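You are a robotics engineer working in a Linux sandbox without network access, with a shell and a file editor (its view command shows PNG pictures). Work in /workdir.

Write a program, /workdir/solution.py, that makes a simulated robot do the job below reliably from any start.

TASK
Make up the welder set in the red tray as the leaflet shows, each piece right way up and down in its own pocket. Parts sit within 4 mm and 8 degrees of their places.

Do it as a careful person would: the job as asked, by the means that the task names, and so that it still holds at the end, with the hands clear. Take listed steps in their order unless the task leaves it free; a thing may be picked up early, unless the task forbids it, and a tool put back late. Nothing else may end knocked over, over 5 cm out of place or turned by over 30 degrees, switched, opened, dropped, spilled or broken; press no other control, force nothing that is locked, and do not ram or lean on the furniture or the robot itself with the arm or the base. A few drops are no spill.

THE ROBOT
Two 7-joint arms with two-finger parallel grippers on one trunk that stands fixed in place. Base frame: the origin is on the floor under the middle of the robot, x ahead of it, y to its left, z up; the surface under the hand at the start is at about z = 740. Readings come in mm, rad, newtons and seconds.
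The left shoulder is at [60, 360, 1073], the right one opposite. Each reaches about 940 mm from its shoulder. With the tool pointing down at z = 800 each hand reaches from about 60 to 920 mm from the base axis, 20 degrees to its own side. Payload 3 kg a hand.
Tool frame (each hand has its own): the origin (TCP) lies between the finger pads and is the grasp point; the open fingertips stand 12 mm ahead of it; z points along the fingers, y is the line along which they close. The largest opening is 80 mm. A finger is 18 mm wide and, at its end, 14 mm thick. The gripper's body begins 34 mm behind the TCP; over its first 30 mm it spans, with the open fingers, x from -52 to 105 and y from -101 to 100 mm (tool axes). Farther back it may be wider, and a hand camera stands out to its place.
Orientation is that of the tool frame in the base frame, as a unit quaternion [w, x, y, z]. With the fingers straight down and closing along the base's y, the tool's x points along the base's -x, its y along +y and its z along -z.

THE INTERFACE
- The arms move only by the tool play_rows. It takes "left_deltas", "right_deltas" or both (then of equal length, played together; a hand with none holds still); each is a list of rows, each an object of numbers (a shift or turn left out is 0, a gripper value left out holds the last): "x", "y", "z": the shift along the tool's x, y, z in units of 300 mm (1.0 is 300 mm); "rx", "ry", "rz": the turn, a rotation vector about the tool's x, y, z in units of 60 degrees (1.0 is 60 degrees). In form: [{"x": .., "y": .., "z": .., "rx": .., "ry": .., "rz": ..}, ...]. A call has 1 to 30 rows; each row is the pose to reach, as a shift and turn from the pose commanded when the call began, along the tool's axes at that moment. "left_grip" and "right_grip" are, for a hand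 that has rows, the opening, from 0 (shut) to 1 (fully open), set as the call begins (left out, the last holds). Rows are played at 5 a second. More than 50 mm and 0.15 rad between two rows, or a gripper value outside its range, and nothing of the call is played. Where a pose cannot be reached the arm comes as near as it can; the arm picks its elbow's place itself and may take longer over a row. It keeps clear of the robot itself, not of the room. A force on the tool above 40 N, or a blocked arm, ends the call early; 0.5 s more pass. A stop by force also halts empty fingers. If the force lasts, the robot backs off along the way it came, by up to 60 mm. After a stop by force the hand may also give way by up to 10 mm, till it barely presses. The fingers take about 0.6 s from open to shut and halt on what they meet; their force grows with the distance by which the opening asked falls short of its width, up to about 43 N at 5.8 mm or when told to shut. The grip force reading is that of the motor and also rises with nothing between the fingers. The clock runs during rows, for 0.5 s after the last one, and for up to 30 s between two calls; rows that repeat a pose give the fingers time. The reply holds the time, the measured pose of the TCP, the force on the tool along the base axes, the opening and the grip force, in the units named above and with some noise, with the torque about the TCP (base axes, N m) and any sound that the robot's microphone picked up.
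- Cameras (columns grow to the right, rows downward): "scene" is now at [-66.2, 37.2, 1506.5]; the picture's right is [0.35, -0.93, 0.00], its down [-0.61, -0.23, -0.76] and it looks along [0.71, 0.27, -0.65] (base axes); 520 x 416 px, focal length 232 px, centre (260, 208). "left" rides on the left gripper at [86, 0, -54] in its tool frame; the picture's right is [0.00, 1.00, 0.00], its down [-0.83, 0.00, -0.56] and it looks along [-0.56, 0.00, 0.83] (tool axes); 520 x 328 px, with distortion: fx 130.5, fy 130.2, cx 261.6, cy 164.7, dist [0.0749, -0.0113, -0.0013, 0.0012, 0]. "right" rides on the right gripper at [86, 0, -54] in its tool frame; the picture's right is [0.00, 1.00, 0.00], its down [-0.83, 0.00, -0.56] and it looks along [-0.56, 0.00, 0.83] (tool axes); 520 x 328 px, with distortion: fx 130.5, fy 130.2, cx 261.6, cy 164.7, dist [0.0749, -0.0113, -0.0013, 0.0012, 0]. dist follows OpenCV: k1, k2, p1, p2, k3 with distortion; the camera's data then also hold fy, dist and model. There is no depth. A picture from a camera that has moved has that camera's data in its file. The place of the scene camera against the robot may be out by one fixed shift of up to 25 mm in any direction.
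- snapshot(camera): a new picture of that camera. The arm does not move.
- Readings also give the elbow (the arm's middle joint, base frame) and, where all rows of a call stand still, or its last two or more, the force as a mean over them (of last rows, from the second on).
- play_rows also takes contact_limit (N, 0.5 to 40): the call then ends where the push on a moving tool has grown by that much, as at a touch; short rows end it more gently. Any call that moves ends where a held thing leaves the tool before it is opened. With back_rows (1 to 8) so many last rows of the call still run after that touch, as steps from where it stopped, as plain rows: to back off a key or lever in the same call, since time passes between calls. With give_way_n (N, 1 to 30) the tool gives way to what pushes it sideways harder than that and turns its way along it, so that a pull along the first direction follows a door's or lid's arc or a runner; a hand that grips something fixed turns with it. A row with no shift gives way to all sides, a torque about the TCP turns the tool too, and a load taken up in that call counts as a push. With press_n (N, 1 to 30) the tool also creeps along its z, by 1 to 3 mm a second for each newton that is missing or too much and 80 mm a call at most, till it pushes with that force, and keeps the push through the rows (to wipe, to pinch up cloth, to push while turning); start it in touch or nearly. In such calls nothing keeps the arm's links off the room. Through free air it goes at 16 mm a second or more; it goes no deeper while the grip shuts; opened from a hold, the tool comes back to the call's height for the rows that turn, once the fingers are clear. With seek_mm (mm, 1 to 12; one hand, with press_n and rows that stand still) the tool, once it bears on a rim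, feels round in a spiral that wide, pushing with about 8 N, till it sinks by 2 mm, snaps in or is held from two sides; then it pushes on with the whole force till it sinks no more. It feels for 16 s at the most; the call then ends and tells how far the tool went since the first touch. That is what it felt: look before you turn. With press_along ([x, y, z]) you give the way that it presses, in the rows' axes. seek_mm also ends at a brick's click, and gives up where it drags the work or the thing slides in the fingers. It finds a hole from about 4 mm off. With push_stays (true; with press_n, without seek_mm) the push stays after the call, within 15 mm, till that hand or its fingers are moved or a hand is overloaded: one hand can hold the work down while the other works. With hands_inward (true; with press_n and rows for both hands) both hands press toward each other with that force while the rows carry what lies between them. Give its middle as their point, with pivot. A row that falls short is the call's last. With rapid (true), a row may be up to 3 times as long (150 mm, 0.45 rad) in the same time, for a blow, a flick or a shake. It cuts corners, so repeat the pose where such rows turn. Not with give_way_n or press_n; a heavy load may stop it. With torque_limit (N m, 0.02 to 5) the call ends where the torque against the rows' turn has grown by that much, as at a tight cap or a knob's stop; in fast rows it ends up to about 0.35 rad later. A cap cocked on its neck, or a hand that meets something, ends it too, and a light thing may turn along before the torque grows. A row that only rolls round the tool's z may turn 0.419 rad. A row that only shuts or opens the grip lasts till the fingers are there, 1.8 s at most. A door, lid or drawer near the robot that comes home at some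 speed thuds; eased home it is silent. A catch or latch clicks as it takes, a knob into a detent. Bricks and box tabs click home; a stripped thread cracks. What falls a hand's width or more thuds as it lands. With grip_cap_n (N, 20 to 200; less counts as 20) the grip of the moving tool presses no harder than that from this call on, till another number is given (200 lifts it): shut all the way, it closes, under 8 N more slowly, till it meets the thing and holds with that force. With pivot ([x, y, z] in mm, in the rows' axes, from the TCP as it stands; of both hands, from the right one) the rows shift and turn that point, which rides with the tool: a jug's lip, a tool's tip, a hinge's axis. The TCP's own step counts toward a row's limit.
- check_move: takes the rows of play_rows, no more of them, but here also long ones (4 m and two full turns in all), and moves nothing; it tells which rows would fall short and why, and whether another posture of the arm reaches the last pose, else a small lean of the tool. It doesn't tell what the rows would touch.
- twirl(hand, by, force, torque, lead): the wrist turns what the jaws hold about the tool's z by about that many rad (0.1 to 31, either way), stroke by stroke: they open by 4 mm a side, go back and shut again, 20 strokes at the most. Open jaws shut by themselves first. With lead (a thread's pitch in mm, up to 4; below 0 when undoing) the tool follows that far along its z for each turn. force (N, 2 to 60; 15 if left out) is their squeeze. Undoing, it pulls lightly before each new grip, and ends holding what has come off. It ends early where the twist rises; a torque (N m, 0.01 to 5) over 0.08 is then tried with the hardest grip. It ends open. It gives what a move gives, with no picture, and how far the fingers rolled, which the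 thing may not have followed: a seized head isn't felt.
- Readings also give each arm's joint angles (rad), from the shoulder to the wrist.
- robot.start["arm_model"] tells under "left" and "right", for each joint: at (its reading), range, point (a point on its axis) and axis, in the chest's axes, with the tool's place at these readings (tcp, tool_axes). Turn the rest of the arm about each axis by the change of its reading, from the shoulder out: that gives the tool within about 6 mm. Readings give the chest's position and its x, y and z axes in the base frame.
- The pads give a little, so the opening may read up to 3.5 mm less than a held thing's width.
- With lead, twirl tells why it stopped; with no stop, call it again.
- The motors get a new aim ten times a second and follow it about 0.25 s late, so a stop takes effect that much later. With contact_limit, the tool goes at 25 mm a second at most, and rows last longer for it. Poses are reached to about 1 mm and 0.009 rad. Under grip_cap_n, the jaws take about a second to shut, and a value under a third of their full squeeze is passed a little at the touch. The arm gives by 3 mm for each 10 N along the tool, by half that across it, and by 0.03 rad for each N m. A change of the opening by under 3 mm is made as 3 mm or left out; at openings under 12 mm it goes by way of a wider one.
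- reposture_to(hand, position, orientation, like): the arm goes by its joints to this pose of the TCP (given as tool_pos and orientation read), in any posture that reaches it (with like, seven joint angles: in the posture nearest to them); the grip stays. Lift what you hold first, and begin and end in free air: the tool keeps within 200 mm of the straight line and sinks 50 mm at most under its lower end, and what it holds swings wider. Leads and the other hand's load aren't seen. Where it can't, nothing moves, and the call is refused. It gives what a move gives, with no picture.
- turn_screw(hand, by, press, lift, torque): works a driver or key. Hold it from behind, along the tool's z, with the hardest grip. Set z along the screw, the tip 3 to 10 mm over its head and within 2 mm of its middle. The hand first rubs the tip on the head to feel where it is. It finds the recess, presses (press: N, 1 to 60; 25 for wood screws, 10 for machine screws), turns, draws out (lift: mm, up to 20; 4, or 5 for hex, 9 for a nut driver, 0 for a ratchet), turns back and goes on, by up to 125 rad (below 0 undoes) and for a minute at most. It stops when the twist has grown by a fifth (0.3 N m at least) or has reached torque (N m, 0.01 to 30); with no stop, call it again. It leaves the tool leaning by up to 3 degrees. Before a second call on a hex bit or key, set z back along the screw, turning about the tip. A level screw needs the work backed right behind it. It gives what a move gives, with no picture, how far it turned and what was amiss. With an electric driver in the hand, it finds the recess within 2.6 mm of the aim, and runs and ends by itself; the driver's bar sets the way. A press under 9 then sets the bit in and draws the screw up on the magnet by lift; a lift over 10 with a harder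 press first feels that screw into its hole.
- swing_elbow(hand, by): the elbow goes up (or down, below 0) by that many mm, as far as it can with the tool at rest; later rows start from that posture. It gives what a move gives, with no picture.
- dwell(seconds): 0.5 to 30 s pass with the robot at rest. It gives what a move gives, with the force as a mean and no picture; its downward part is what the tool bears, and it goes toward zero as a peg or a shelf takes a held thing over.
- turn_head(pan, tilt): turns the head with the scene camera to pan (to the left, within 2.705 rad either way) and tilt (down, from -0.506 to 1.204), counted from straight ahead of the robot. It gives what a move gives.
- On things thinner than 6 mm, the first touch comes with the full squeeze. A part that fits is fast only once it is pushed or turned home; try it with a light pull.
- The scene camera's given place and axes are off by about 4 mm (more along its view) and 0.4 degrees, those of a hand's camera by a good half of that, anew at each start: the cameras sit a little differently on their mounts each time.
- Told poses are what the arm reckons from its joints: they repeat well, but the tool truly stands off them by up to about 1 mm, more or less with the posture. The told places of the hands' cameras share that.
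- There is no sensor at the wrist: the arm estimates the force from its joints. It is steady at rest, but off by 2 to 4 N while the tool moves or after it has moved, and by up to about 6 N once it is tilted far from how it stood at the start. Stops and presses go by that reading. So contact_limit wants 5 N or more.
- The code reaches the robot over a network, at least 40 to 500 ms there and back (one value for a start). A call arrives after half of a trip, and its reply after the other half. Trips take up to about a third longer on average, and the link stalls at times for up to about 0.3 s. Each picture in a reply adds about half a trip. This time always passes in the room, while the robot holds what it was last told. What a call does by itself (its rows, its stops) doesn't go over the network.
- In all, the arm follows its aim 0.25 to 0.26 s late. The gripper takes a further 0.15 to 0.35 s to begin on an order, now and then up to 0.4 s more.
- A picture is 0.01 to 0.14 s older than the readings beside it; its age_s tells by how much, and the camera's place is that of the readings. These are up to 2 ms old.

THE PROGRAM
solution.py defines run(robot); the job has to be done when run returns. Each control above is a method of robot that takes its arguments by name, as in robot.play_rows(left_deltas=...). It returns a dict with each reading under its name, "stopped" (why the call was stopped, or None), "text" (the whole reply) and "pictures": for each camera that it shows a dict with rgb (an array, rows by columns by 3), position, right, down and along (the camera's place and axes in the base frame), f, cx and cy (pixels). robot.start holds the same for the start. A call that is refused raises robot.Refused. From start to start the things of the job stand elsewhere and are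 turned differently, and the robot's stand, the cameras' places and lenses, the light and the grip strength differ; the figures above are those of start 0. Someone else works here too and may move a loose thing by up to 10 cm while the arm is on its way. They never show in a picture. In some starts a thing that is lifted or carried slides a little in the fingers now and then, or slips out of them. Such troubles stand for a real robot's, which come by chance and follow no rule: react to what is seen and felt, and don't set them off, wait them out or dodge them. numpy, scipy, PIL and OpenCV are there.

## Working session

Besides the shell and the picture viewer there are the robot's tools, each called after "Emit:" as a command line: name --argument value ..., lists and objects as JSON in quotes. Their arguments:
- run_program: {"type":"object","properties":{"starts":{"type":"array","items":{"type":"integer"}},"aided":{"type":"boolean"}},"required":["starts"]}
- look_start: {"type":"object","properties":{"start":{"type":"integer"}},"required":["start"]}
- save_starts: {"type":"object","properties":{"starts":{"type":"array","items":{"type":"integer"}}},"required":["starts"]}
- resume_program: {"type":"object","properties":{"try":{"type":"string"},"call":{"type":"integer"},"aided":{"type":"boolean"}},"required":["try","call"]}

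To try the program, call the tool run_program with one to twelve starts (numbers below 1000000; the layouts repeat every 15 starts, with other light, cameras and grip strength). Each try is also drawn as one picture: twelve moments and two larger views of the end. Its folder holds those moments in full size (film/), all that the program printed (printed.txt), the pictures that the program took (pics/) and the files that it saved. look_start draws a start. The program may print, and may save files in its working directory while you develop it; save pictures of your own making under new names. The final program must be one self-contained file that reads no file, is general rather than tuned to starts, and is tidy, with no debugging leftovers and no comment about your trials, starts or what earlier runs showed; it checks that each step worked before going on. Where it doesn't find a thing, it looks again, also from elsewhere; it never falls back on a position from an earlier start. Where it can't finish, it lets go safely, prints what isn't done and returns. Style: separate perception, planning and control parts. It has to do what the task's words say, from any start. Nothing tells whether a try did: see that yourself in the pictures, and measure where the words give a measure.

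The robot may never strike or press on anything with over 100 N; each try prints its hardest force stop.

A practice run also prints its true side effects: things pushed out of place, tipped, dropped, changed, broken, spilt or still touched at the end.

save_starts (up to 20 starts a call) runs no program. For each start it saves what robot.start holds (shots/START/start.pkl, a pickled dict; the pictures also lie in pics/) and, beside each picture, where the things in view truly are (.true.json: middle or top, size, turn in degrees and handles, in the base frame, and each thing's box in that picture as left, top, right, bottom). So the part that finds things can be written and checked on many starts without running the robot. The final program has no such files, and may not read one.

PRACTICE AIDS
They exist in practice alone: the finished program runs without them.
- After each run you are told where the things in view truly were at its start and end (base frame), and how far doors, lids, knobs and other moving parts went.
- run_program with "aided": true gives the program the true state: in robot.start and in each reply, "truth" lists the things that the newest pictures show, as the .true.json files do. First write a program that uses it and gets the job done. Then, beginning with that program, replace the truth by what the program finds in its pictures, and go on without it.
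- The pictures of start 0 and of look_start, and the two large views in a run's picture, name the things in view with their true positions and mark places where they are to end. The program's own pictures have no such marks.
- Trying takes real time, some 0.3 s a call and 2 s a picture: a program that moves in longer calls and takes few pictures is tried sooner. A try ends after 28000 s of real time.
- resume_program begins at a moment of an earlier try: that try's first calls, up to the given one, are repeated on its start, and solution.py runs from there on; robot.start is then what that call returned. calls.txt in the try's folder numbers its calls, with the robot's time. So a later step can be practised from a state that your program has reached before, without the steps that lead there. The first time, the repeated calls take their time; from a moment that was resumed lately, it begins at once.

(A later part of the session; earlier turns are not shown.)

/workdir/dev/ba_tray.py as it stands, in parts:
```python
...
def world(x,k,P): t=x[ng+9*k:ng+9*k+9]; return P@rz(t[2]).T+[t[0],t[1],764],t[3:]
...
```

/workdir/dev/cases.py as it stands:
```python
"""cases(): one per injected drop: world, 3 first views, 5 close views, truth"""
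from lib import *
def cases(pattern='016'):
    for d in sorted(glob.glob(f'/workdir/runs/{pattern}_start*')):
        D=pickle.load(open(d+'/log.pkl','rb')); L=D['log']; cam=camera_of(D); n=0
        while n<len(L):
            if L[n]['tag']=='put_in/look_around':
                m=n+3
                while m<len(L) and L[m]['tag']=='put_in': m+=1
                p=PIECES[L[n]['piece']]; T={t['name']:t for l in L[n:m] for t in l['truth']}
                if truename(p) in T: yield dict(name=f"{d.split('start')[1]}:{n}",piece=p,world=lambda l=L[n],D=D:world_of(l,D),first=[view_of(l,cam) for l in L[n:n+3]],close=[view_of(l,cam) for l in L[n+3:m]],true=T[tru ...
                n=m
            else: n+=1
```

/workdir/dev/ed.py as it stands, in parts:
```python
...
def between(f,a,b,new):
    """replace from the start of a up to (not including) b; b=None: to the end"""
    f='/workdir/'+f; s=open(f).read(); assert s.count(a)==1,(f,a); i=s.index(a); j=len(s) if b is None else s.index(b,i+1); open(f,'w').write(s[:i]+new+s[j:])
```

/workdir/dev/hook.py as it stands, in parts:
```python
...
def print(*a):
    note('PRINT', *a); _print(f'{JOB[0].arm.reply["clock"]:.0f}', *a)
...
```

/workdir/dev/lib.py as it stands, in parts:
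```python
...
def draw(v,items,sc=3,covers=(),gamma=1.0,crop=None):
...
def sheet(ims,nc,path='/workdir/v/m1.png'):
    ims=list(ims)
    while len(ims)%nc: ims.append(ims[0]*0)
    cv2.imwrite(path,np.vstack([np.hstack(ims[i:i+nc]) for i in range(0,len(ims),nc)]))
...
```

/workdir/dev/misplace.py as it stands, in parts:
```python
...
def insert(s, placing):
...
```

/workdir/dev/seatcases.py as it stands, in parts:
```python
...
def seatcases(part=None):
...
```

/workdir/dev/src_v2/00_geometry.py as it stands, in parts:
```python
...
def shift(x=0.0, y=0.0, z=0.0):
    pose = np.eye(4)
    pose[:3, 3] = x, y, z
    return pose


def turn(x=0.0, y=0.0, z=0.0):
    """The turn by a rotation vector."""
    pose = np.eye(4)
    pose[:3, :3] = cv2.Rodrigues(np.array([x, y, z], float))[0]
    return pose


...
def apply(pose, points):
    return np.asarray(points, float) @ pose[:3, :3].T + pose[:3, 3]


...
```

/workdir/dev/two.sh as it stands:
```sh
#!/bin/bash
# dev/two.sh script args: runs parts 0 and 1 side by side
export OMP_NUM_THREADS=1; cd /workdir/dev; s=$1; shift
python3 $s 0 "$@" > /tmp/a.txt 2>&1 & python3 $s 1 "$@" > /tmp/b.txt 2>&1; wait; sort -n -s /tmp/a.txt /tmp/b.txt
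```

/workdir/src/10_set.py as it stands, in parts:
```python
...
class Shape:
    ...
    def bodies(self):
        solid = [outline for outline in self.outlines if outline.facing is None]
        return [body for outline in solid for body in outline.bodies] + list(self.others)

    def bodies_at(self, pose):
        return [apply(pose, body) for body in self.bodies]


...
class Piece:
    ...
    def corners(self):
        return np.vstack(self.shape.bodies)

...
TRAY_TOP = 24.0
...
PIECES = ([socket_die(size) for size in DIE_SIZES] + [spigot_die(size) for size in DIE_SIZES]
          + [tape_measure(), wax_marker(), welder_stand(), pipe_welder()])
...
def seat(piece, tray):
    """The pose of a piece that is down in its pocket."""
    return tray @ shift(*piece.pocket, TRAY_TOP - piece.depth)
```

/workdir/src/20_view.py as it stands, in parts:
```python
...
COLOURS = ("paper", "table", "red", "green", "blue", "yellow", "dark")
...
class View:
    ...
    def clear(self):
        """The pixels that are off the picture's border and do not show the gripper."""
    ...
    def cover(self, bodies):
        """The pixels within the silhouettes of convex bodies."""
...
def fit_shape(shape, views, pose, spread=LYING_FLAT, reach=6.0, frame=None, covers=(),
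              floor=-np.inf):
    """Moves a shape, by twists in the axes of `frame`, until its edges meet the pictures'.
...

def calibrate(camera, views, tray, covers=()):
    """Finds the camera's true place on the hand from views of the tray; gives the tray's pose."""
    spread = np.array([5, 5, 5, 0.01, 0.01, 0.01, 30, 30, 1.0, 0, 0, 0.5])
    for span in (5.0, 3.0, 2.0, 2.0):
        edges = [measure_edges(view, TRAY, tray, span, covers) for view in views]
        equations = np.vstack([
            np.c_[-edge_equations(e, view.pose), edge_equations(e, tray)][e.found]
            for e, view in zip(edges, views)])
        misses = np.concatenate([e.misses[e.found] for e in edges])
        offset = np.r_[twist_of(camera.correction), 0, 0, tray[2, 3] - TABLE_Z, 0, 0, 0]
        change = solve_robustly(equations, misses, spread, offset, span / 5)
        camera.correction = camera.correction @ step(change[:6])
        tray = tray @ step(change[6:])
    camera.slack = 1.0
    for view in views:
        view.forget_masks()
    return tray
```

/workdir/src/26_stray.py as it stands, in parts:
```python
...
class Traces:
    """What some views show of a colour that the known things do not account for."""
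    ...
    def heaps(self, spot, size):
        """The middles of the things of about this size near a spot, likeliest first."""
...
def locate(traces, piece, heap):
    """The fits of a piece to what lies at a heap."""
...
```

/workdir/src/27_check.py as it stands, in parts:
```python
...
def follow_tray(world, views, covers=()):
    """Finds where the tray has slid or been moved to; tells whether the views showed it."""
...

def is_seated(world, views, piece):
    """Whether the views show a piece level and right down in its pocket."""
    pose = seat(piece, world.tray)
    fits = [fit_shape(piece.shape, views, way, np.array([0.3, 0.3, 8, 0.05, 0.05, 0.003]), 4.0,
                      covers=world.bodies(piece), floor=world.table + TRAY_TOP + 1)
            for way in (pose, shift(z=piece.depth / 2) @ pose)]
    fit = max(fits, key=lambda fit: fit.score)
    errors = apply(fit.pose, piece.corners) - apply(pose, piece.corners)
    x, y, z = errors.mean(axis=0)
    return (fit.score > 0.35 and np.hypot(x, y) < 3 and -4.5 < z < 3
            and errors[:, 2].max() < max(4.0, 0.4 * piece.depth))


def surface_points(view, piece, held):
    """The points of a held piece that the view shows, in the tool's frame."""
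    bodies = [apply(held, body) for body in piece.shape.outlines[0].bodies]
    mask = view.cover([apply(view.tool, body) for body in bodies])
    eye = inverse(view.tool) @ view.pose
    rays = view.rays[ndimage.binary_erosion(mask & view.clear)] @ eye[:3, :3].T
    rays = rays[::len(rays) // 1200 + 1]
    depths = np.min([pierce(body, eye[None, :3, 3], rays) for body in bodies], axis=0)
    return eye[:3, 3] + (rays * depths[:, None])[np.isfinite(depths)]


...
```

```bash
cd /workdir; cat > dev/e9.py <<'E'
from seatcases import *
ims=[]
for c in seatcases(int(sys.argv[1])):
    w,p,V=c['world'],c['piece'],c['views']
    if p.kind not in('stand','marker') or c['empty'] or c['label'] in('II','A') or (c['label']=='I' and p.kind=='marker'): continue
    pose=seat(p,w.tray); follow_tray(w,V,p.shape.bodies_at(pose)); pose=seat(p,w.tray); cov=w.bodies(p); a=np.arctan(p.depth/96)
    ways=[np.eye(4),shift(z=p.depth)]+[shift(0,s*2,p.depth/2)@turn(x=s*a) for s in (1,-1)]
    s=''
    for k,way in enumerate(ways):
        f=fit_shape(p.shape,V,pose@way,np.array([1,1,1,0.015,0.1 if p.kind=='marker' else .03,0.01]),3.0,frame=pose@way,covers=cov,floor=w.table+TRAY_TOP+1)
        e=apply(f.pose,p.corners)-apply(pose,p.corners); s+=f' | {f.score:.2f}/{f.count:3d} z{e[:,2].mean():4.1f} {e[:,2].max():4.1f}'
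    print(p.kind,c['name'],f"{c['label']:2s} rise {c['rise']:2.0f} t{c['tilt']:<2}",s)
E
dev/two.sh e9.py | sort
```

```text
marker 018:32 AB rise  1 t27  | 0.83/112 z 1.7  2.6 | 0.55/188 z 4.4  4.9 | 0.54/160 z 3.3  5.8 | 0.55/166 z 3.4  5.9
marker 018:32 C  rise  1 t27  | 0.79/127 z 1.2  1.8 | 0.62/153 z 2.9  3.1 | 0.64/167 z 2.0  4.4 | 0.65/158 z 2.5  5.2
marker 018:34 AB rise  4 t4   | 0.38/113 z 1.6  2.0 | 0.49/163 z 6.5  6.9 | 0.75/139 z 4.4  8.2 | 0.38/141 z 3.3  6.9
marker 018:34 C  rise  4 t4   | 0.41/118 z 1.0  1.6 | 0.65/225 z 5.3  7.4 | 0.74/190 z 4.5  8.2 | 0.37/153 z 2.3  5.6
marker 018:37 AB rise  4 t4   | 0.39/ 96 z 0.6  1.5 | 0.42/175 z 6.3  7.0 | 0.33/154 z 4.7  8.3 | 0.76/148 z 3.7  7.8
marker 018:37 C  rise  4 t4   | 0.34/118 z 0.9  1.0 | 0.61/216 z 5.5  6.6 | 0.44/172 z 3.4  6.5 | 0.73/179 z 4.3  7.5
marker 018:47 AB rise  3 t4   | 0.49/125 z 0.6  1.9 | 0.46/183 z 5.2  5.6 | 0.72/151 z 2.4  5.7 | 0.31/152 z 3.7  7.1
marker 018:47 C  rise  3 t4   | 0.48/151 z 1.3  1.9 | 0.64/226 z 5.3  6.2 | 0.75/189 z 3.5  7.2 | 0.41/179 z 2.3  5.5
stand 012:0 I  rise  0 t0   | 0.85/ 48 z-0.3 -0.1 | 0.25/ 65 z13.9 14.3 | 0.41/ 47 z 6.5 13.8 | 0.33/ 55 z 6.8 13.9
stand 012:4 I  rise  0 t0   | 0.77/ 53 z-0.4 -0.3 | 0.23/ 70 z13.9 14.1 | 0.44/ 48 z 6.5 13.6 | 0.25/ 66 z 6.6 13.8
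stand 013:13 I  rise  0 t0   | 0.86/ 54 z-0.1  0.0 | 0.30/ 62 z14.0 14.1 | 0.47/ 50 z 6.7 13.4 | 0.37/ 63 z 6.4 13.5
stand 013:5 I  rise  0 t0   | 0.88/ 53 z-1.0 -0.8 | 0.25/ 63 z14.1 14.2 | 0.42/ 49 z 6.4 13.6 | 0.33/ 64 z 6.6 13.5
stand 014:16 I  rise  0 t0   | 0.83/ 49 z-0.6 -0.4 | 0.27/ 61 z14.0 14.1 | 0.41/ 44 z 6.5 13.8 | 0.35/ 56 z 6.7 13.9
stand 014:19 I  rise  0 t0   | 0.85/ 51 z-0.5 -0.4 | 0.28/ 63 z13.9 14.1 | 0.53/ 44 z 6.7 13.8 | 0.27/ 63 z 6.9 14.0
stand 018:32 AB rise  7 t9   | 0.52/172 z-0.4 -0.2 | 0.29/177 z12.9 13.4 | 0.25/161 z 6.3 13.5 | 0.60/169 z 5.7 12.8
stand 018:32 C  rise  7 t9   | 0.48/218 z-0.5  0.1 | 0.24/201 z12.8 13.2 | 0.28/216 z 6.3 13.3 | 0.61/174 z 6.1 13.2
stand 018:32 I  rise  7 t9   | 0.38/ 99 z-0.4 -0.2 | 0.37/ 87 z13.4 13.9 | 0.23/ 80 z 6.9 14.2 | 0.63/ 93 z 6.3 13.5
stand 018:34 AB rise  7 t9   | 0.54/155 z-0.5 -0.2 | 0.28/181 z13.0 13.4 | 0.58/165 z 6.2 13.8 | 0.30/164 z 6.2 13.4
stand 018:34 C  rise  7 t9   | 0.38/210 z-0.1  0.7 | 0.31/175 z13.6 13.9 | 0.56/208 z 5.6 13.1 | 0.16/169 z 6.8 14.1
stand 018:34 I  rise  7 t9   | 0.61/ 60 z 0.0  0.4 | 0.20/ 76 z14.1 14.3 | 0.69/ 68 z 6.0 13.2 | 0.28/ 68 z 6.7 13.9
stand 018:37 AB rise 14 t0   | 0.27/175 z 0.3  0.8 | 0.66/181 z13.0 13.3 | 0.33/166 z 6.9 14.0 | 0.44/176 z 6.8 13.7
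stand 018:37 C  rise 14 t0   | 0.10/185 z 0.5  0.9 | 0.75/172 z13.0 13.5 | 0.28/183 z 7.5 14.4 | 0.43/155 z 7.2 14.3
stand 018:37 I  rise 14 t0   | 0.09/ 97 z 0.1  0.4 | 0.80/ 73 z13.8 14.3 | 0.13/ 68 z 7.0 14.3 | 0.43/ 74 z 7.0 14.6
stand 018:38 AB rise  7 t9   | 0.49/201 z 0.5  1.2 | 0.29/227 z14.3 14.7 | 0.19/208 z 6.2 13.2 | 0.77/219 z 5.9 13.2
stand 018:38 C  rise  7 t9   | 0.49/227 z 0.4  1.1 | 0.32/249 z12.8 12.8 | 0.28/260 z 6.4 13.3 | 0.79/224 z 5.5 12.7
stand 018:38 I  rise  7 t9   | 0.42/ 99 z 0.4  1.1 | 0.29/ 95 z13.7 14.0 | 0.16/ 91 z 7.2 14.6 | 0.73/ 99 z 5.7 13.0
stand 018:47 AB rise 14 t0   | 0.16/167 z 0.0  0.3 | 0.51/174 z11.8 12.6 | 0.54/170 z 6.9 14.7 | 0.28/173 z 7.2 14.1
stand 018:47 C  rise 14 t0   | 0.29/196 z 0.9  1.5 | 0.45/209 z11.4 11.7 | 0.58/221 z 6.4 14.2 | 0.29/179 z 6.7 13.8
stand 018:47 I  rise 14 t0   | 0.12/ 99 z-0.3 -0.3 | 0.32/ 92 z14.6 14.8 | 0.38/ 83 z 6.4 14.2 | 0.21/ 86 z 7.1 14.8
```

```bash
cd /workdir; python3 - <<'E'
import sys; sys.path.insert(0,'dev'); from ed import *
between('src/27_check.py','def is_seated(','def surface_points(','''def perches(piece):
    """Poses, from its seat, in which a piece may have caught on its pocket's rim."""
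    sole = piece.corners[piece.corners[:, 2] < 3, :2]
    slopes = {way: piece.depth / np.ptp(sole @ way) for way in ((1, 0), (-1, 0), (0, 1), (0, -1))}
    return [shift(z=piece.depth)] + [
        shift(2 * x, 2 * y, piece.depth / 2) @ turn(y * slope, -x * slope)
        for (x, y), slope in slopes.items() if slope < 0.4]


def is_seated(world, views, piece):
    """Whether the views show a piece in its pocket, and better right down than on the rim."""
    pose, covers, rim = seat(piece, world.tray), world.bodies(piece), world.table + TRAY_TOP
    if colour_share(views, piece, pose, covers, rim) < 0.3:
        return False
    spread = np.array([0.3, 0.3, 0.1, 0.003, 0.003, 0.005])
    down, *perched = [fit_shape(piece.shape, views, pose @ way, spread, 3.0, None, covers, rim + 1)
                      for way in [np.eye(4)] + perches(piece)]
    return down.score > max(0.42, 0.05 + max(fit.score for fit in perched))


''')
sub('src/20_view.py','''def calibrate(camera''','''def colour_share(views, piece, pose, covers, floor=-np.inf):
    """How much of what the views should show of a piece above a floor has its colour."""
    main = piece.shape.outlines[0]
    bodies = [apply(pose, body).clip((-np.inf, -np.inf, floor)) for body in main.bodies]
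    labels = np.concatenate([
        view.labels[ndimage.binary_erosion(view.cover(bodies)) & view.clear & ~view.cover(covers)]
        for view in views])
    return np.sum(labels == COLOURS.index(main.colour)) / max(len(labels), 1)


def calibrate(camera''')
E
cat > dev/t_seat2.py <<'E'
from seatcases import *
import lib
out=[]; F=[]; _f=lib.fit_shape
def spy(*a,**k): f=_f(*a,**k); F.append(f); return f
lib.fit_shape=spy
for c in seatcases(int(sys.argv[1])):
    if c['label'] in ('AB','II'): continue
    w,p,V=c['world'],c['piece'],c['views']; pose=seat(p,w.tray); follow_tray(w,V,p.shape.bodies_at(pose)); pose=seat(p,w.tray)
    F.clear(); ok=is_seated(w,V,p)
    out.append(dict({k:c[k] for k in ('name','label','rise','tilt','empty','good')},piece=PIECES.index(p),ok=ok,sd=F[0].score if F else 0,su=max(f.score for f in F[1:]) if F else 0,
        f=colour_share(V,p,pose,w.bodies(p),w.table+24),z=F[0].pose[2,3]-pose[2,3] if F else 0))
pickle.dump(out,open(f'/tmp/seat{sys.argv[1]}.pkl','wb'))
E
cat > dev/t_seat2b.py <<'E'
from lib import *
import collections
O=sum([pickle.load(open(f'/tmp/seat{i}.pkl','rb')) for i in (0,1)],[]); S=collections.defaultdict(list)
for o in O: S[o['label'],PIECES[o['piece']].kind,'good' if o['good'] else 'empty' if o['empty'] else 'bad'].append(o)
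for k in sorted(S):
    a=lambda f:np.percentile([f(o) for o in S[k]],[0,50,100]).round(2)
    print(f'{k[0]:2s} {k[1]:6s} {k[2]:5s} {sum(o["ok"] for o in S[k]):2d}/{len(S[k]):<2d} down',a(lambda o:o['sd']),'margin',a(lambda o:o['sd']-o['su']),'fill',a(lambda o:o['f'])[0],'z',a(lambda o:o['z'])[::2])
E
dev/two.sh t_seat2.py; cd dev; python3 t_seat2b.py
```

```text
A  die    bad    0/14 down [0.08 0.15 0.33] margin [-0.46 -0.17  0.09] fill 0.8 z [-0.01  0.  ]
A  die    good  73/73 down [0.48 0.7  0.89] margin [0.1  0.48 0.69] fill 0.83 z [-0.04  0.04]
A  marker bad    0/3  down [0.37 0.41 0.53] margin [-0.21 -0.13 -0.11] fill 0.81 z [-0.    0.01]
A  marker good   0/7  down [0.49 0.57 0.72] margin [-0.12 -0.09 -0.  ] fill 0.88 z [0.   0.01]
A  stand  bad    2/5  down [0.13 0.54 0.57] margin [-0.31 -0.05  0.21] fill 0.77 z [-0.02  0.01]
A  stand  good   6/6  down [0.52 0.57 0.65] margin [0.22 0.25 0.27] fill 0.83 z [-0.02 -0.  ]
A  tape   bad    0/3  down [0.22 0.3  0.3 ] margin [-0.19 -0.12 -0.03] fill 0.66 z [0.   0.02]
A  tape   good   8/8  down [0.56 0.78 0.84] margin [0.38 0.54 0.63] fill 0.65 z [-0.03  0.03]
A  welder bad    0/5  down [0.1  0.12 0.14] margin [-0.55 -0.22 -0.15] fill 0.86 z [-0.    0.01]
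A  welder good   6/6  down [0.6  0.77 0.81] margin [0.37 0.54 0.59] fill 0.91 z [-0.03  0.05]
C  die    bad    0/14 down [0.08 0.19 0.22] margin [-0.52 -0.11 -0.05] fill 0.77 z [-0.01  0.01]
C  die    good  25/25 down [0.43 0.71 0.78] margin [0.25 0.45 0.56] fill 0.86 z [-0.03  0.07]
C  marker bad    0/3  down [0.2  0.29 0.38] margin [-0.39 -0.32 -0.26] fill 0.87 z [0.01 0.02]
C  marker good   1/1  down [0.57 0.57 0.57] margin [0.1 0.1 0.1] fill 0.94 z [0.03 0.03]
C  stand  bad    0/5  down [0.09 0.33 0.44] margin [-0.25 -0.16  0.06] fill 0.78 z [-0.01  0.01]
C  tape   bad    0/3  down [0.28 0.3  0.3 ] margin [-0.24 -0.19 -0.18] fill 0.72 z [0.02 0.03]
C  tape   good   2/2  down [0.79 0.8  0.81] margin [0.45 0.48 0.52] fill 0.73 z [-0.01  0.  ]
C  welder bad    0/5  down [0.09 0.13 0.23] margin [-0.65 -0.27 -0.17] fill 0.83 z [-0.01  0.05]
I  die    bad    0/9  down [0.11 0.16 0.24] margin [-0.24 -0.11 -0.06] fill 0.62 z [-0.01  0.  ]
I  die    empty  0/1  down [0. 0. 0.] margin [0. 0. 0.] fill 0.0 z [0. 0.]
I  die    good  78/78 down [0.46 0.65 0.85] margin [0.22 0.4  0.62] fill 0.78 z [-0.03  0.05]
I  marker bad    0/1  down [0.15 0.15 0.15] margin [-0.26 -0.26 -0.26] fill 0.55 z [0.01 0.01]
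I  marker empty  0/1  down [0. 0. 0.] margin [0. 0. 0.] fill 0.0 z [0. 0.]
I  marker good   8/9  down [0.42 0.69 0.88] margin [0.02 0.39 0.53] fill 0.44 z [0.01 0.02]
I  stand  bad    1/5  down [0.03 0.29 0.57] margin [-0.3  -0.06  0.23] fill 0.7 z [-0.01  0.  ]
I  stand  good   6/6  down [0.7  0.78 0.83] margin [0.33 0.41 0.45] fill 0.88 z [-0.01  0.  ]
I  tape   bad    0/3  down [0.16 0.19 0.28] margin [-0.43 -0.42 -0.11] fill 0.68 z [0.02 0.03]
I  tape   good   8/8  down [0.71 0.8  0.84] margin [0.43 0.56 0.6 ] fill 0.7 z [-0.05  0.03]
I  welder bad    0/5  down [0.11 0.17 0.21] margin [-0.54 -0.19 -0.12] fill 0.88 z [-0.01  0.02]
I  welder good   6/6  down [0.71 0.81 0.84] margin [0.35 0.46 0.55] fill 0.93 z [-0.01  0.11]
```

```bash
cd /workdir; python3 - <<'E'
import sys; sys.path.insert(0,'dev'); from ed import *
between('src/27_check.py','    spread = np.array([0.3, 0.3, 0.1','def surface_points(','''    spread = np.array([1, 1, 0.7, 0.012, 0.1 if piece.kind == "marker" else 0.012, 0.01])
    down, *perched = [fit_shape(piece.shape, views, way, spread, 3.0, way, covers, rim + 1)
                      for way in [pose] + [pose @ perch for perch in perches(piece)]]
    return down.score > max(0.45, 0.05 + max(fit.score for fit in perched))


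''')
E
dev/two.sh t_seat2.py; cd dev; python3 t_seat2b.py
```

```text
A  die    bad    0/14 down [0.1  0.21 0.39] margin [-0.45 -0.16  0.13] fill 0.8 z [-0.29  0.36]
A  die    good  73/73 down [0.5  0.76 0.93] margin [0.1  0.47 0.67] fill 0.83 z [-0.72  0.15]
A  marker bad    0/3  down [0.42 0.44 0.55] margin [-0.26 -0.2  -0.15] fill 0.81 z [-0.14  0.29]
A  marker good   1/7  down [0.52 0.6  0.76] margin [-0.15 -0.08  0.05] fill 0.88 z [0.03 0.34]
A  stand  bad    2/5  down [0.39 0.56 0.66] margin [-0.22 -0.11  0.19] fill 0.77 z [-0.66  0.32]
A  stand  good   6/6  down [0.59 0.63 0.68] margin [0.26 0.28 0.33] fill 0.83 z [-0.73 -0.26]
A  tape   bad    0/3  down [0.28 0.34 0.35] margin [-0.17 -0.15 -0.12] fill 0.66 z [0.25 0.35]
A  tape   good   8/8  down [0.76 0.81 0.85] margin [0.31 0.43 0.46] fill 0.65 z [-0.38  0.25]
A  welder bad    0/5  down [0.14 0.16 0.2 ] margin [-0.53 -0.27 -0.14] fill 0.86 z [-0.16  0.33]
A  welder good   6/6  down [0.76 0.84 0.86] margin [0.42 0.48 0.52] fill 0.91 z [-0.17  0.45]
C  die    bad    0/14 down [0.1  0.22 0.36] margin [-0.61 -0.16 -0.02] fill 0.77 z [-0.31  0.65]
C  die    good  25/25 down [0.51 0.73 0.83] margin [0.33 0.44 0.56] fill 0.86 z [-0.58  0.53]
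C  marker bad    0/3  down [0.34 0.38 0.45] margin [-0.39 -0.35 -0.3 ] fill 0.87 z [0.35 0.78]
C  marker good   1/1  down [0.79 0.79 0.79] margin [0.15 0.15 0.15] fill 0.94 z [1.06 1.06]
C  stand  bad    0/5  down [0.09 0.37 0.48] margin [-0.64 -0.31 -0.13] fill 0.78 z [-0.41  0.46]
C  tape   bad    0/3  down [0.29 0.33 0.35] margin [-0.29 -0.25 -0.25] fill 0.72 z [0.55 0.93]
C  tape   good   2/2  down [0.83 0.83 0.83] margin [0.28 0.31 0.34] fill 0.73 z [-0.09  0.04]
C  welder bad    0/5  down [0.13 0.2  0.25] margin [-0.66 -0.28 -0.16] fill 0.83 z [0.2  1.91]
I  die    bad    0/9  down [0.09 0.21 0.27] margin [-0.31 -0.16 -0.06] fill 0.62 z [-0.2   0.09]
I  die    empty  0/1  down [0. 0. 0.] margin [0. 0. 0.] fill 0.0 z [0. 0.]
I  die    good  78/78 down [0.48 0.68 0.87] margin [0.23 0.41 0.65] fill 0.78 z [-0.56  0.71]
I  marker bad    0/1  down [0.23 0.23 0.23] margin [-0.32 -0.32 -0.32] fill 0.55 z [0.19 0.19]
I  marker empty  0/1  down [0. 0. 0.] margin [0. 0. 0.] fill 0.0 z [0. 0.]
I  marker good   9/9  down [0.75 0.82 0.92] margin [0.22 0.4  0.53] fill 0.44 z [0.02 0.61]
I  stand  bad    0/5  down [0.09 0.37 0.61] margin [-0.7  -0.26 -0.07] fill 0.7 z [-0.25  0.26]
I  stand  good   6/6  down [0.77 0.83 0.86] margin [0.3  0.43 0.48] fill 0.88 z [-0.65 -0.05]
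I  tape   bad    0/3  down [0.25 0.28 0.32] margin [-0.48 -0.37 -0.12] fill 0.68 z [0.58 1.16]
I  tape   good   8/8  down [0.77 0.84 0.87] margin [0.27 0.35 0.42] fill 0.7 z [-0.43  0.43]
I  welder bad    0/5  down [0.17 0.18 0.3 ] margin [-0.57 -0.31 -0.07] fill 0.88 z [-0.12  0.88]
I  welder good   6/6  down [0.75 0.82 0.84] margin [0.29 0.36 0.4 ] fill 0.93 z [0.09 0.75]
```

```bash
cd /workdir; sed -i 's/max(0.45, 0.05 + max/max(0.43, 0.05 + max/' src/27_check.py; dev/two.sh t_stray.py 6
```

```text
 0 ok  20 mm socket t90  heap 0/2 3 | 0.43/270 s0.31 e2 t86 | 0.40/285 s0.43 e2 t95 | 0.5+1.8s
 1 ok  40 mm spigot t97  heap 0/5 5 | 0.43/280 s0.79 e2 t95 | 0.29/320 s0.52 e2 t79 | 0.5+1.9s
 2 ok  wax marker   t0   heap 0/2 28 | 0.73/360 s0.06 e1 t111 | 0.42/379 s-1.35 e10 t112 | 0.5+1.2s
 3 ok  welder stand t34  heap 0/4 3 | 0.61/525 s-0.21 e2 t34 | 0.32/449 s-0.45 e15 t23 | 0.5+1.8s
 4 ok  pipe welder  t5   heap 0/2 30 | 0.49/1299 s0.06 e2 t4 | 0.08/783 s0.10 e52 t26 | 0.5+2.9s
 5 ok  40 mm socket t90  heap 0/2 1 | 0.56/400 s0.46 e1 t89 | 0.49/435 s0.30 e2 t90 | 0.4+1.6s
 6 ok  20 mm spigot t100 heap 0/3 5 | 0.56/228 s0.33 e2 t98 | 0.41/220 s-0.11 e4 t72 | 0.5+1.7s
 7 BAD 40 mm spigot t99  heap 1/3 14 | 0.29/222 s-0.92 e8 t121 | 0.27/211 s-0.29 e25 t56 | 0.5+1.8s
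 8 ok  tape measure t32  heap 0/1 15 | 0.76/434 s0.21 e1 t32 | 0.85/310 s0.19 e1 t147 | 0.4+1.5s
 9 ok  wax marker   t45  heap 1/2 26 | 0.70/342 s0.21 e1 t106 | 0.32/267 s-0.27 e30 t171 | 0.4+1.3s
10 ok  pipe welder  t8   heap 0/1 29 | 0.74/1279 s0.09 e1 t8 | 0.09/1014 s0.10 e10 t34 | 0.4+2.7s
11 ok  25 mm socket t31  heap 0/3 5 | 0.49/431 s0.17 e1 t29 | 0.42/290 s0.35 e3 t147 | 0.4+1.5s
12 BAD 40 mm socket t27  heap 0/3 4 | 0.29/411 s0.56 e4 t105 | 0.27/408 s0.32 e11 t168 | 0.5+1.6s
13 ok  20 mm spigot t64  heap 0/5 2 | 0.53/250 s0.36 e2 t61 | 0.42/287 s0.29 e3 t28 | 0.4+1.6s
14 ok  tape measure t180 heap 0/1 1 | 0.65/318 s0.19 e1 t179 | 0.46/431 s0.29 e1 t2 | 0.4+1.5s
15 ok  wax marker   t1   heap 1/2 26 | 0.75/396 s0.02 e1 t133 | 0.40/396 s-0.94 e18 t176 | 0.4+1.4s
16 BAD pipe welder  t16  heap 0/2 28 | 0.29/1296 s0.11 e5 t15 | 0.10/871 s0.00 e23 t63 | 0.4+2.7s
17 ok  32 mm socket t53  heap 0/1 0 | 0.54/418 s0.62 e2 t54 | 0.53/316 s0.47 e2 t126 | 0.5+1.6s
18 ok  40 mm socket t90  heap 0/2 4 | 0.57/349 s0.63 e2 t89 | 0.48/459 s0.68 e2 t89 | 0.5+1.9s
19 BAD 20 mm spigot t100 heap 1/2 6 | 0.36/218 s0.54 e5 t105 | 0.33/242 s0.33 e5 t38 | 0.4+1.6s
20 ok  32 mm spigot t180 heap 0/6 3 | 0.53/259 s0.54 e3 t177 | 0.31/266 s0.19 e5 t119 | 0.5+1.8s
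21 BAD tape measure t40  heap 0/1 9 | 0.82/181 s0.02 e1 t140 | 0.44/228 s0.14 e4 t55 | 0.4+1.9s
22 ok  wax marker   t0   heap 0/2 32 | 0.75/418 s0.29 e1 t6 | 0.34/409 s-1.00 e25 t171 | 0.4+1.3s
23 ok  pipe welder  t23  heap 0/2 24 | 0.70/1260 s0.02 e1 t23 | 0.14/1071 s-0.01 e29 t2 | 0.5+2.9s
24 ok  20 mm socket t90  heap 0/2 3 | 0.53/273 s0.25 e2 t89 | 0.49/305 s0.42 e2 t85 | 0.4+1.6s
25 BAD 20 mm spigot t100 heap 0/6 2 | 0.28/203 s0.39 e2 t140 | 0.27/255 s0.54 e5 t55 | 0.4+1.7s
26 ok  wax marker   t0   heap 1/2 27 | 0.81/367 s0.11 e0 t85 | 0.42/369 s-1.02 e19 t21 | 0.4+1.2s
27 BAD welder stand t26  heap 0/2 1 | 0.27/387 s0.05 e19 t128 | 0.09/255 s-0.04 e18 t100 | 0.5+1.7s
28 ok  20 mm socket t58  heap 0/4 0 | 0.64/309 s0.23 e2 t57 | 0.63/258 s0.06 e2 t126 | 0.4+1.6s
29 ok  32 mm socket t32  heap 0/6 2 | 0.51/530 s0.44 e2 t32 | 0.37/339 s-0.88 e10 t171 | 0.5+1.7s
30 BAD 40 mm socket t52  heap 0/4 16 | 0.21/395 s0.71 e18 t117 | 0.18/390 s0.71 e19 t108 | 0.5+1.5s
31 ok  wax marker   t180 heap 1/2 28 | 0.79/346 s0.29 e1 t147 | 0.43/350 s-0.96 e22 t51 | 0.5+1.3s
```

```bash
cd /workdir; cat > dev/e9.py <<'E'
from cases import *
k=-1; only=list(map(int,sys.argv[1:])); ims=[]
for c in cases():
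    if not c['close']: continue
    k+=1
    if k not in only: continue
    w,p,t=c['world'](),c['piece'],c['true']; views=c['first']+c['close'][::2]
    tr=Traces(w,views,p.shape.outlines[0].colour); H=tr.heaps(w.lost[p],min(p.radius,35))
    i=int(np.argmin([np.linalg.norm(h[:2]-t['centre'][:2]) for h in H])); F=locate(tr,p,H[i]); f=max(F,key=lambda f:(f.score-.3)*f.count)
    for v in views:
        im=draw(v,[(p.shape,f.pose)],3,w.bodies(),.55,(t['centre'],84,70)); cv2.putText(im,str(k),(2,14),0,.5,(0,255,0),1); ims.append(im)
sheet(ims,6)
E
cd dev; python3 e9.py 7 12 19 21 25 27 30
```

```text
(no output)
```

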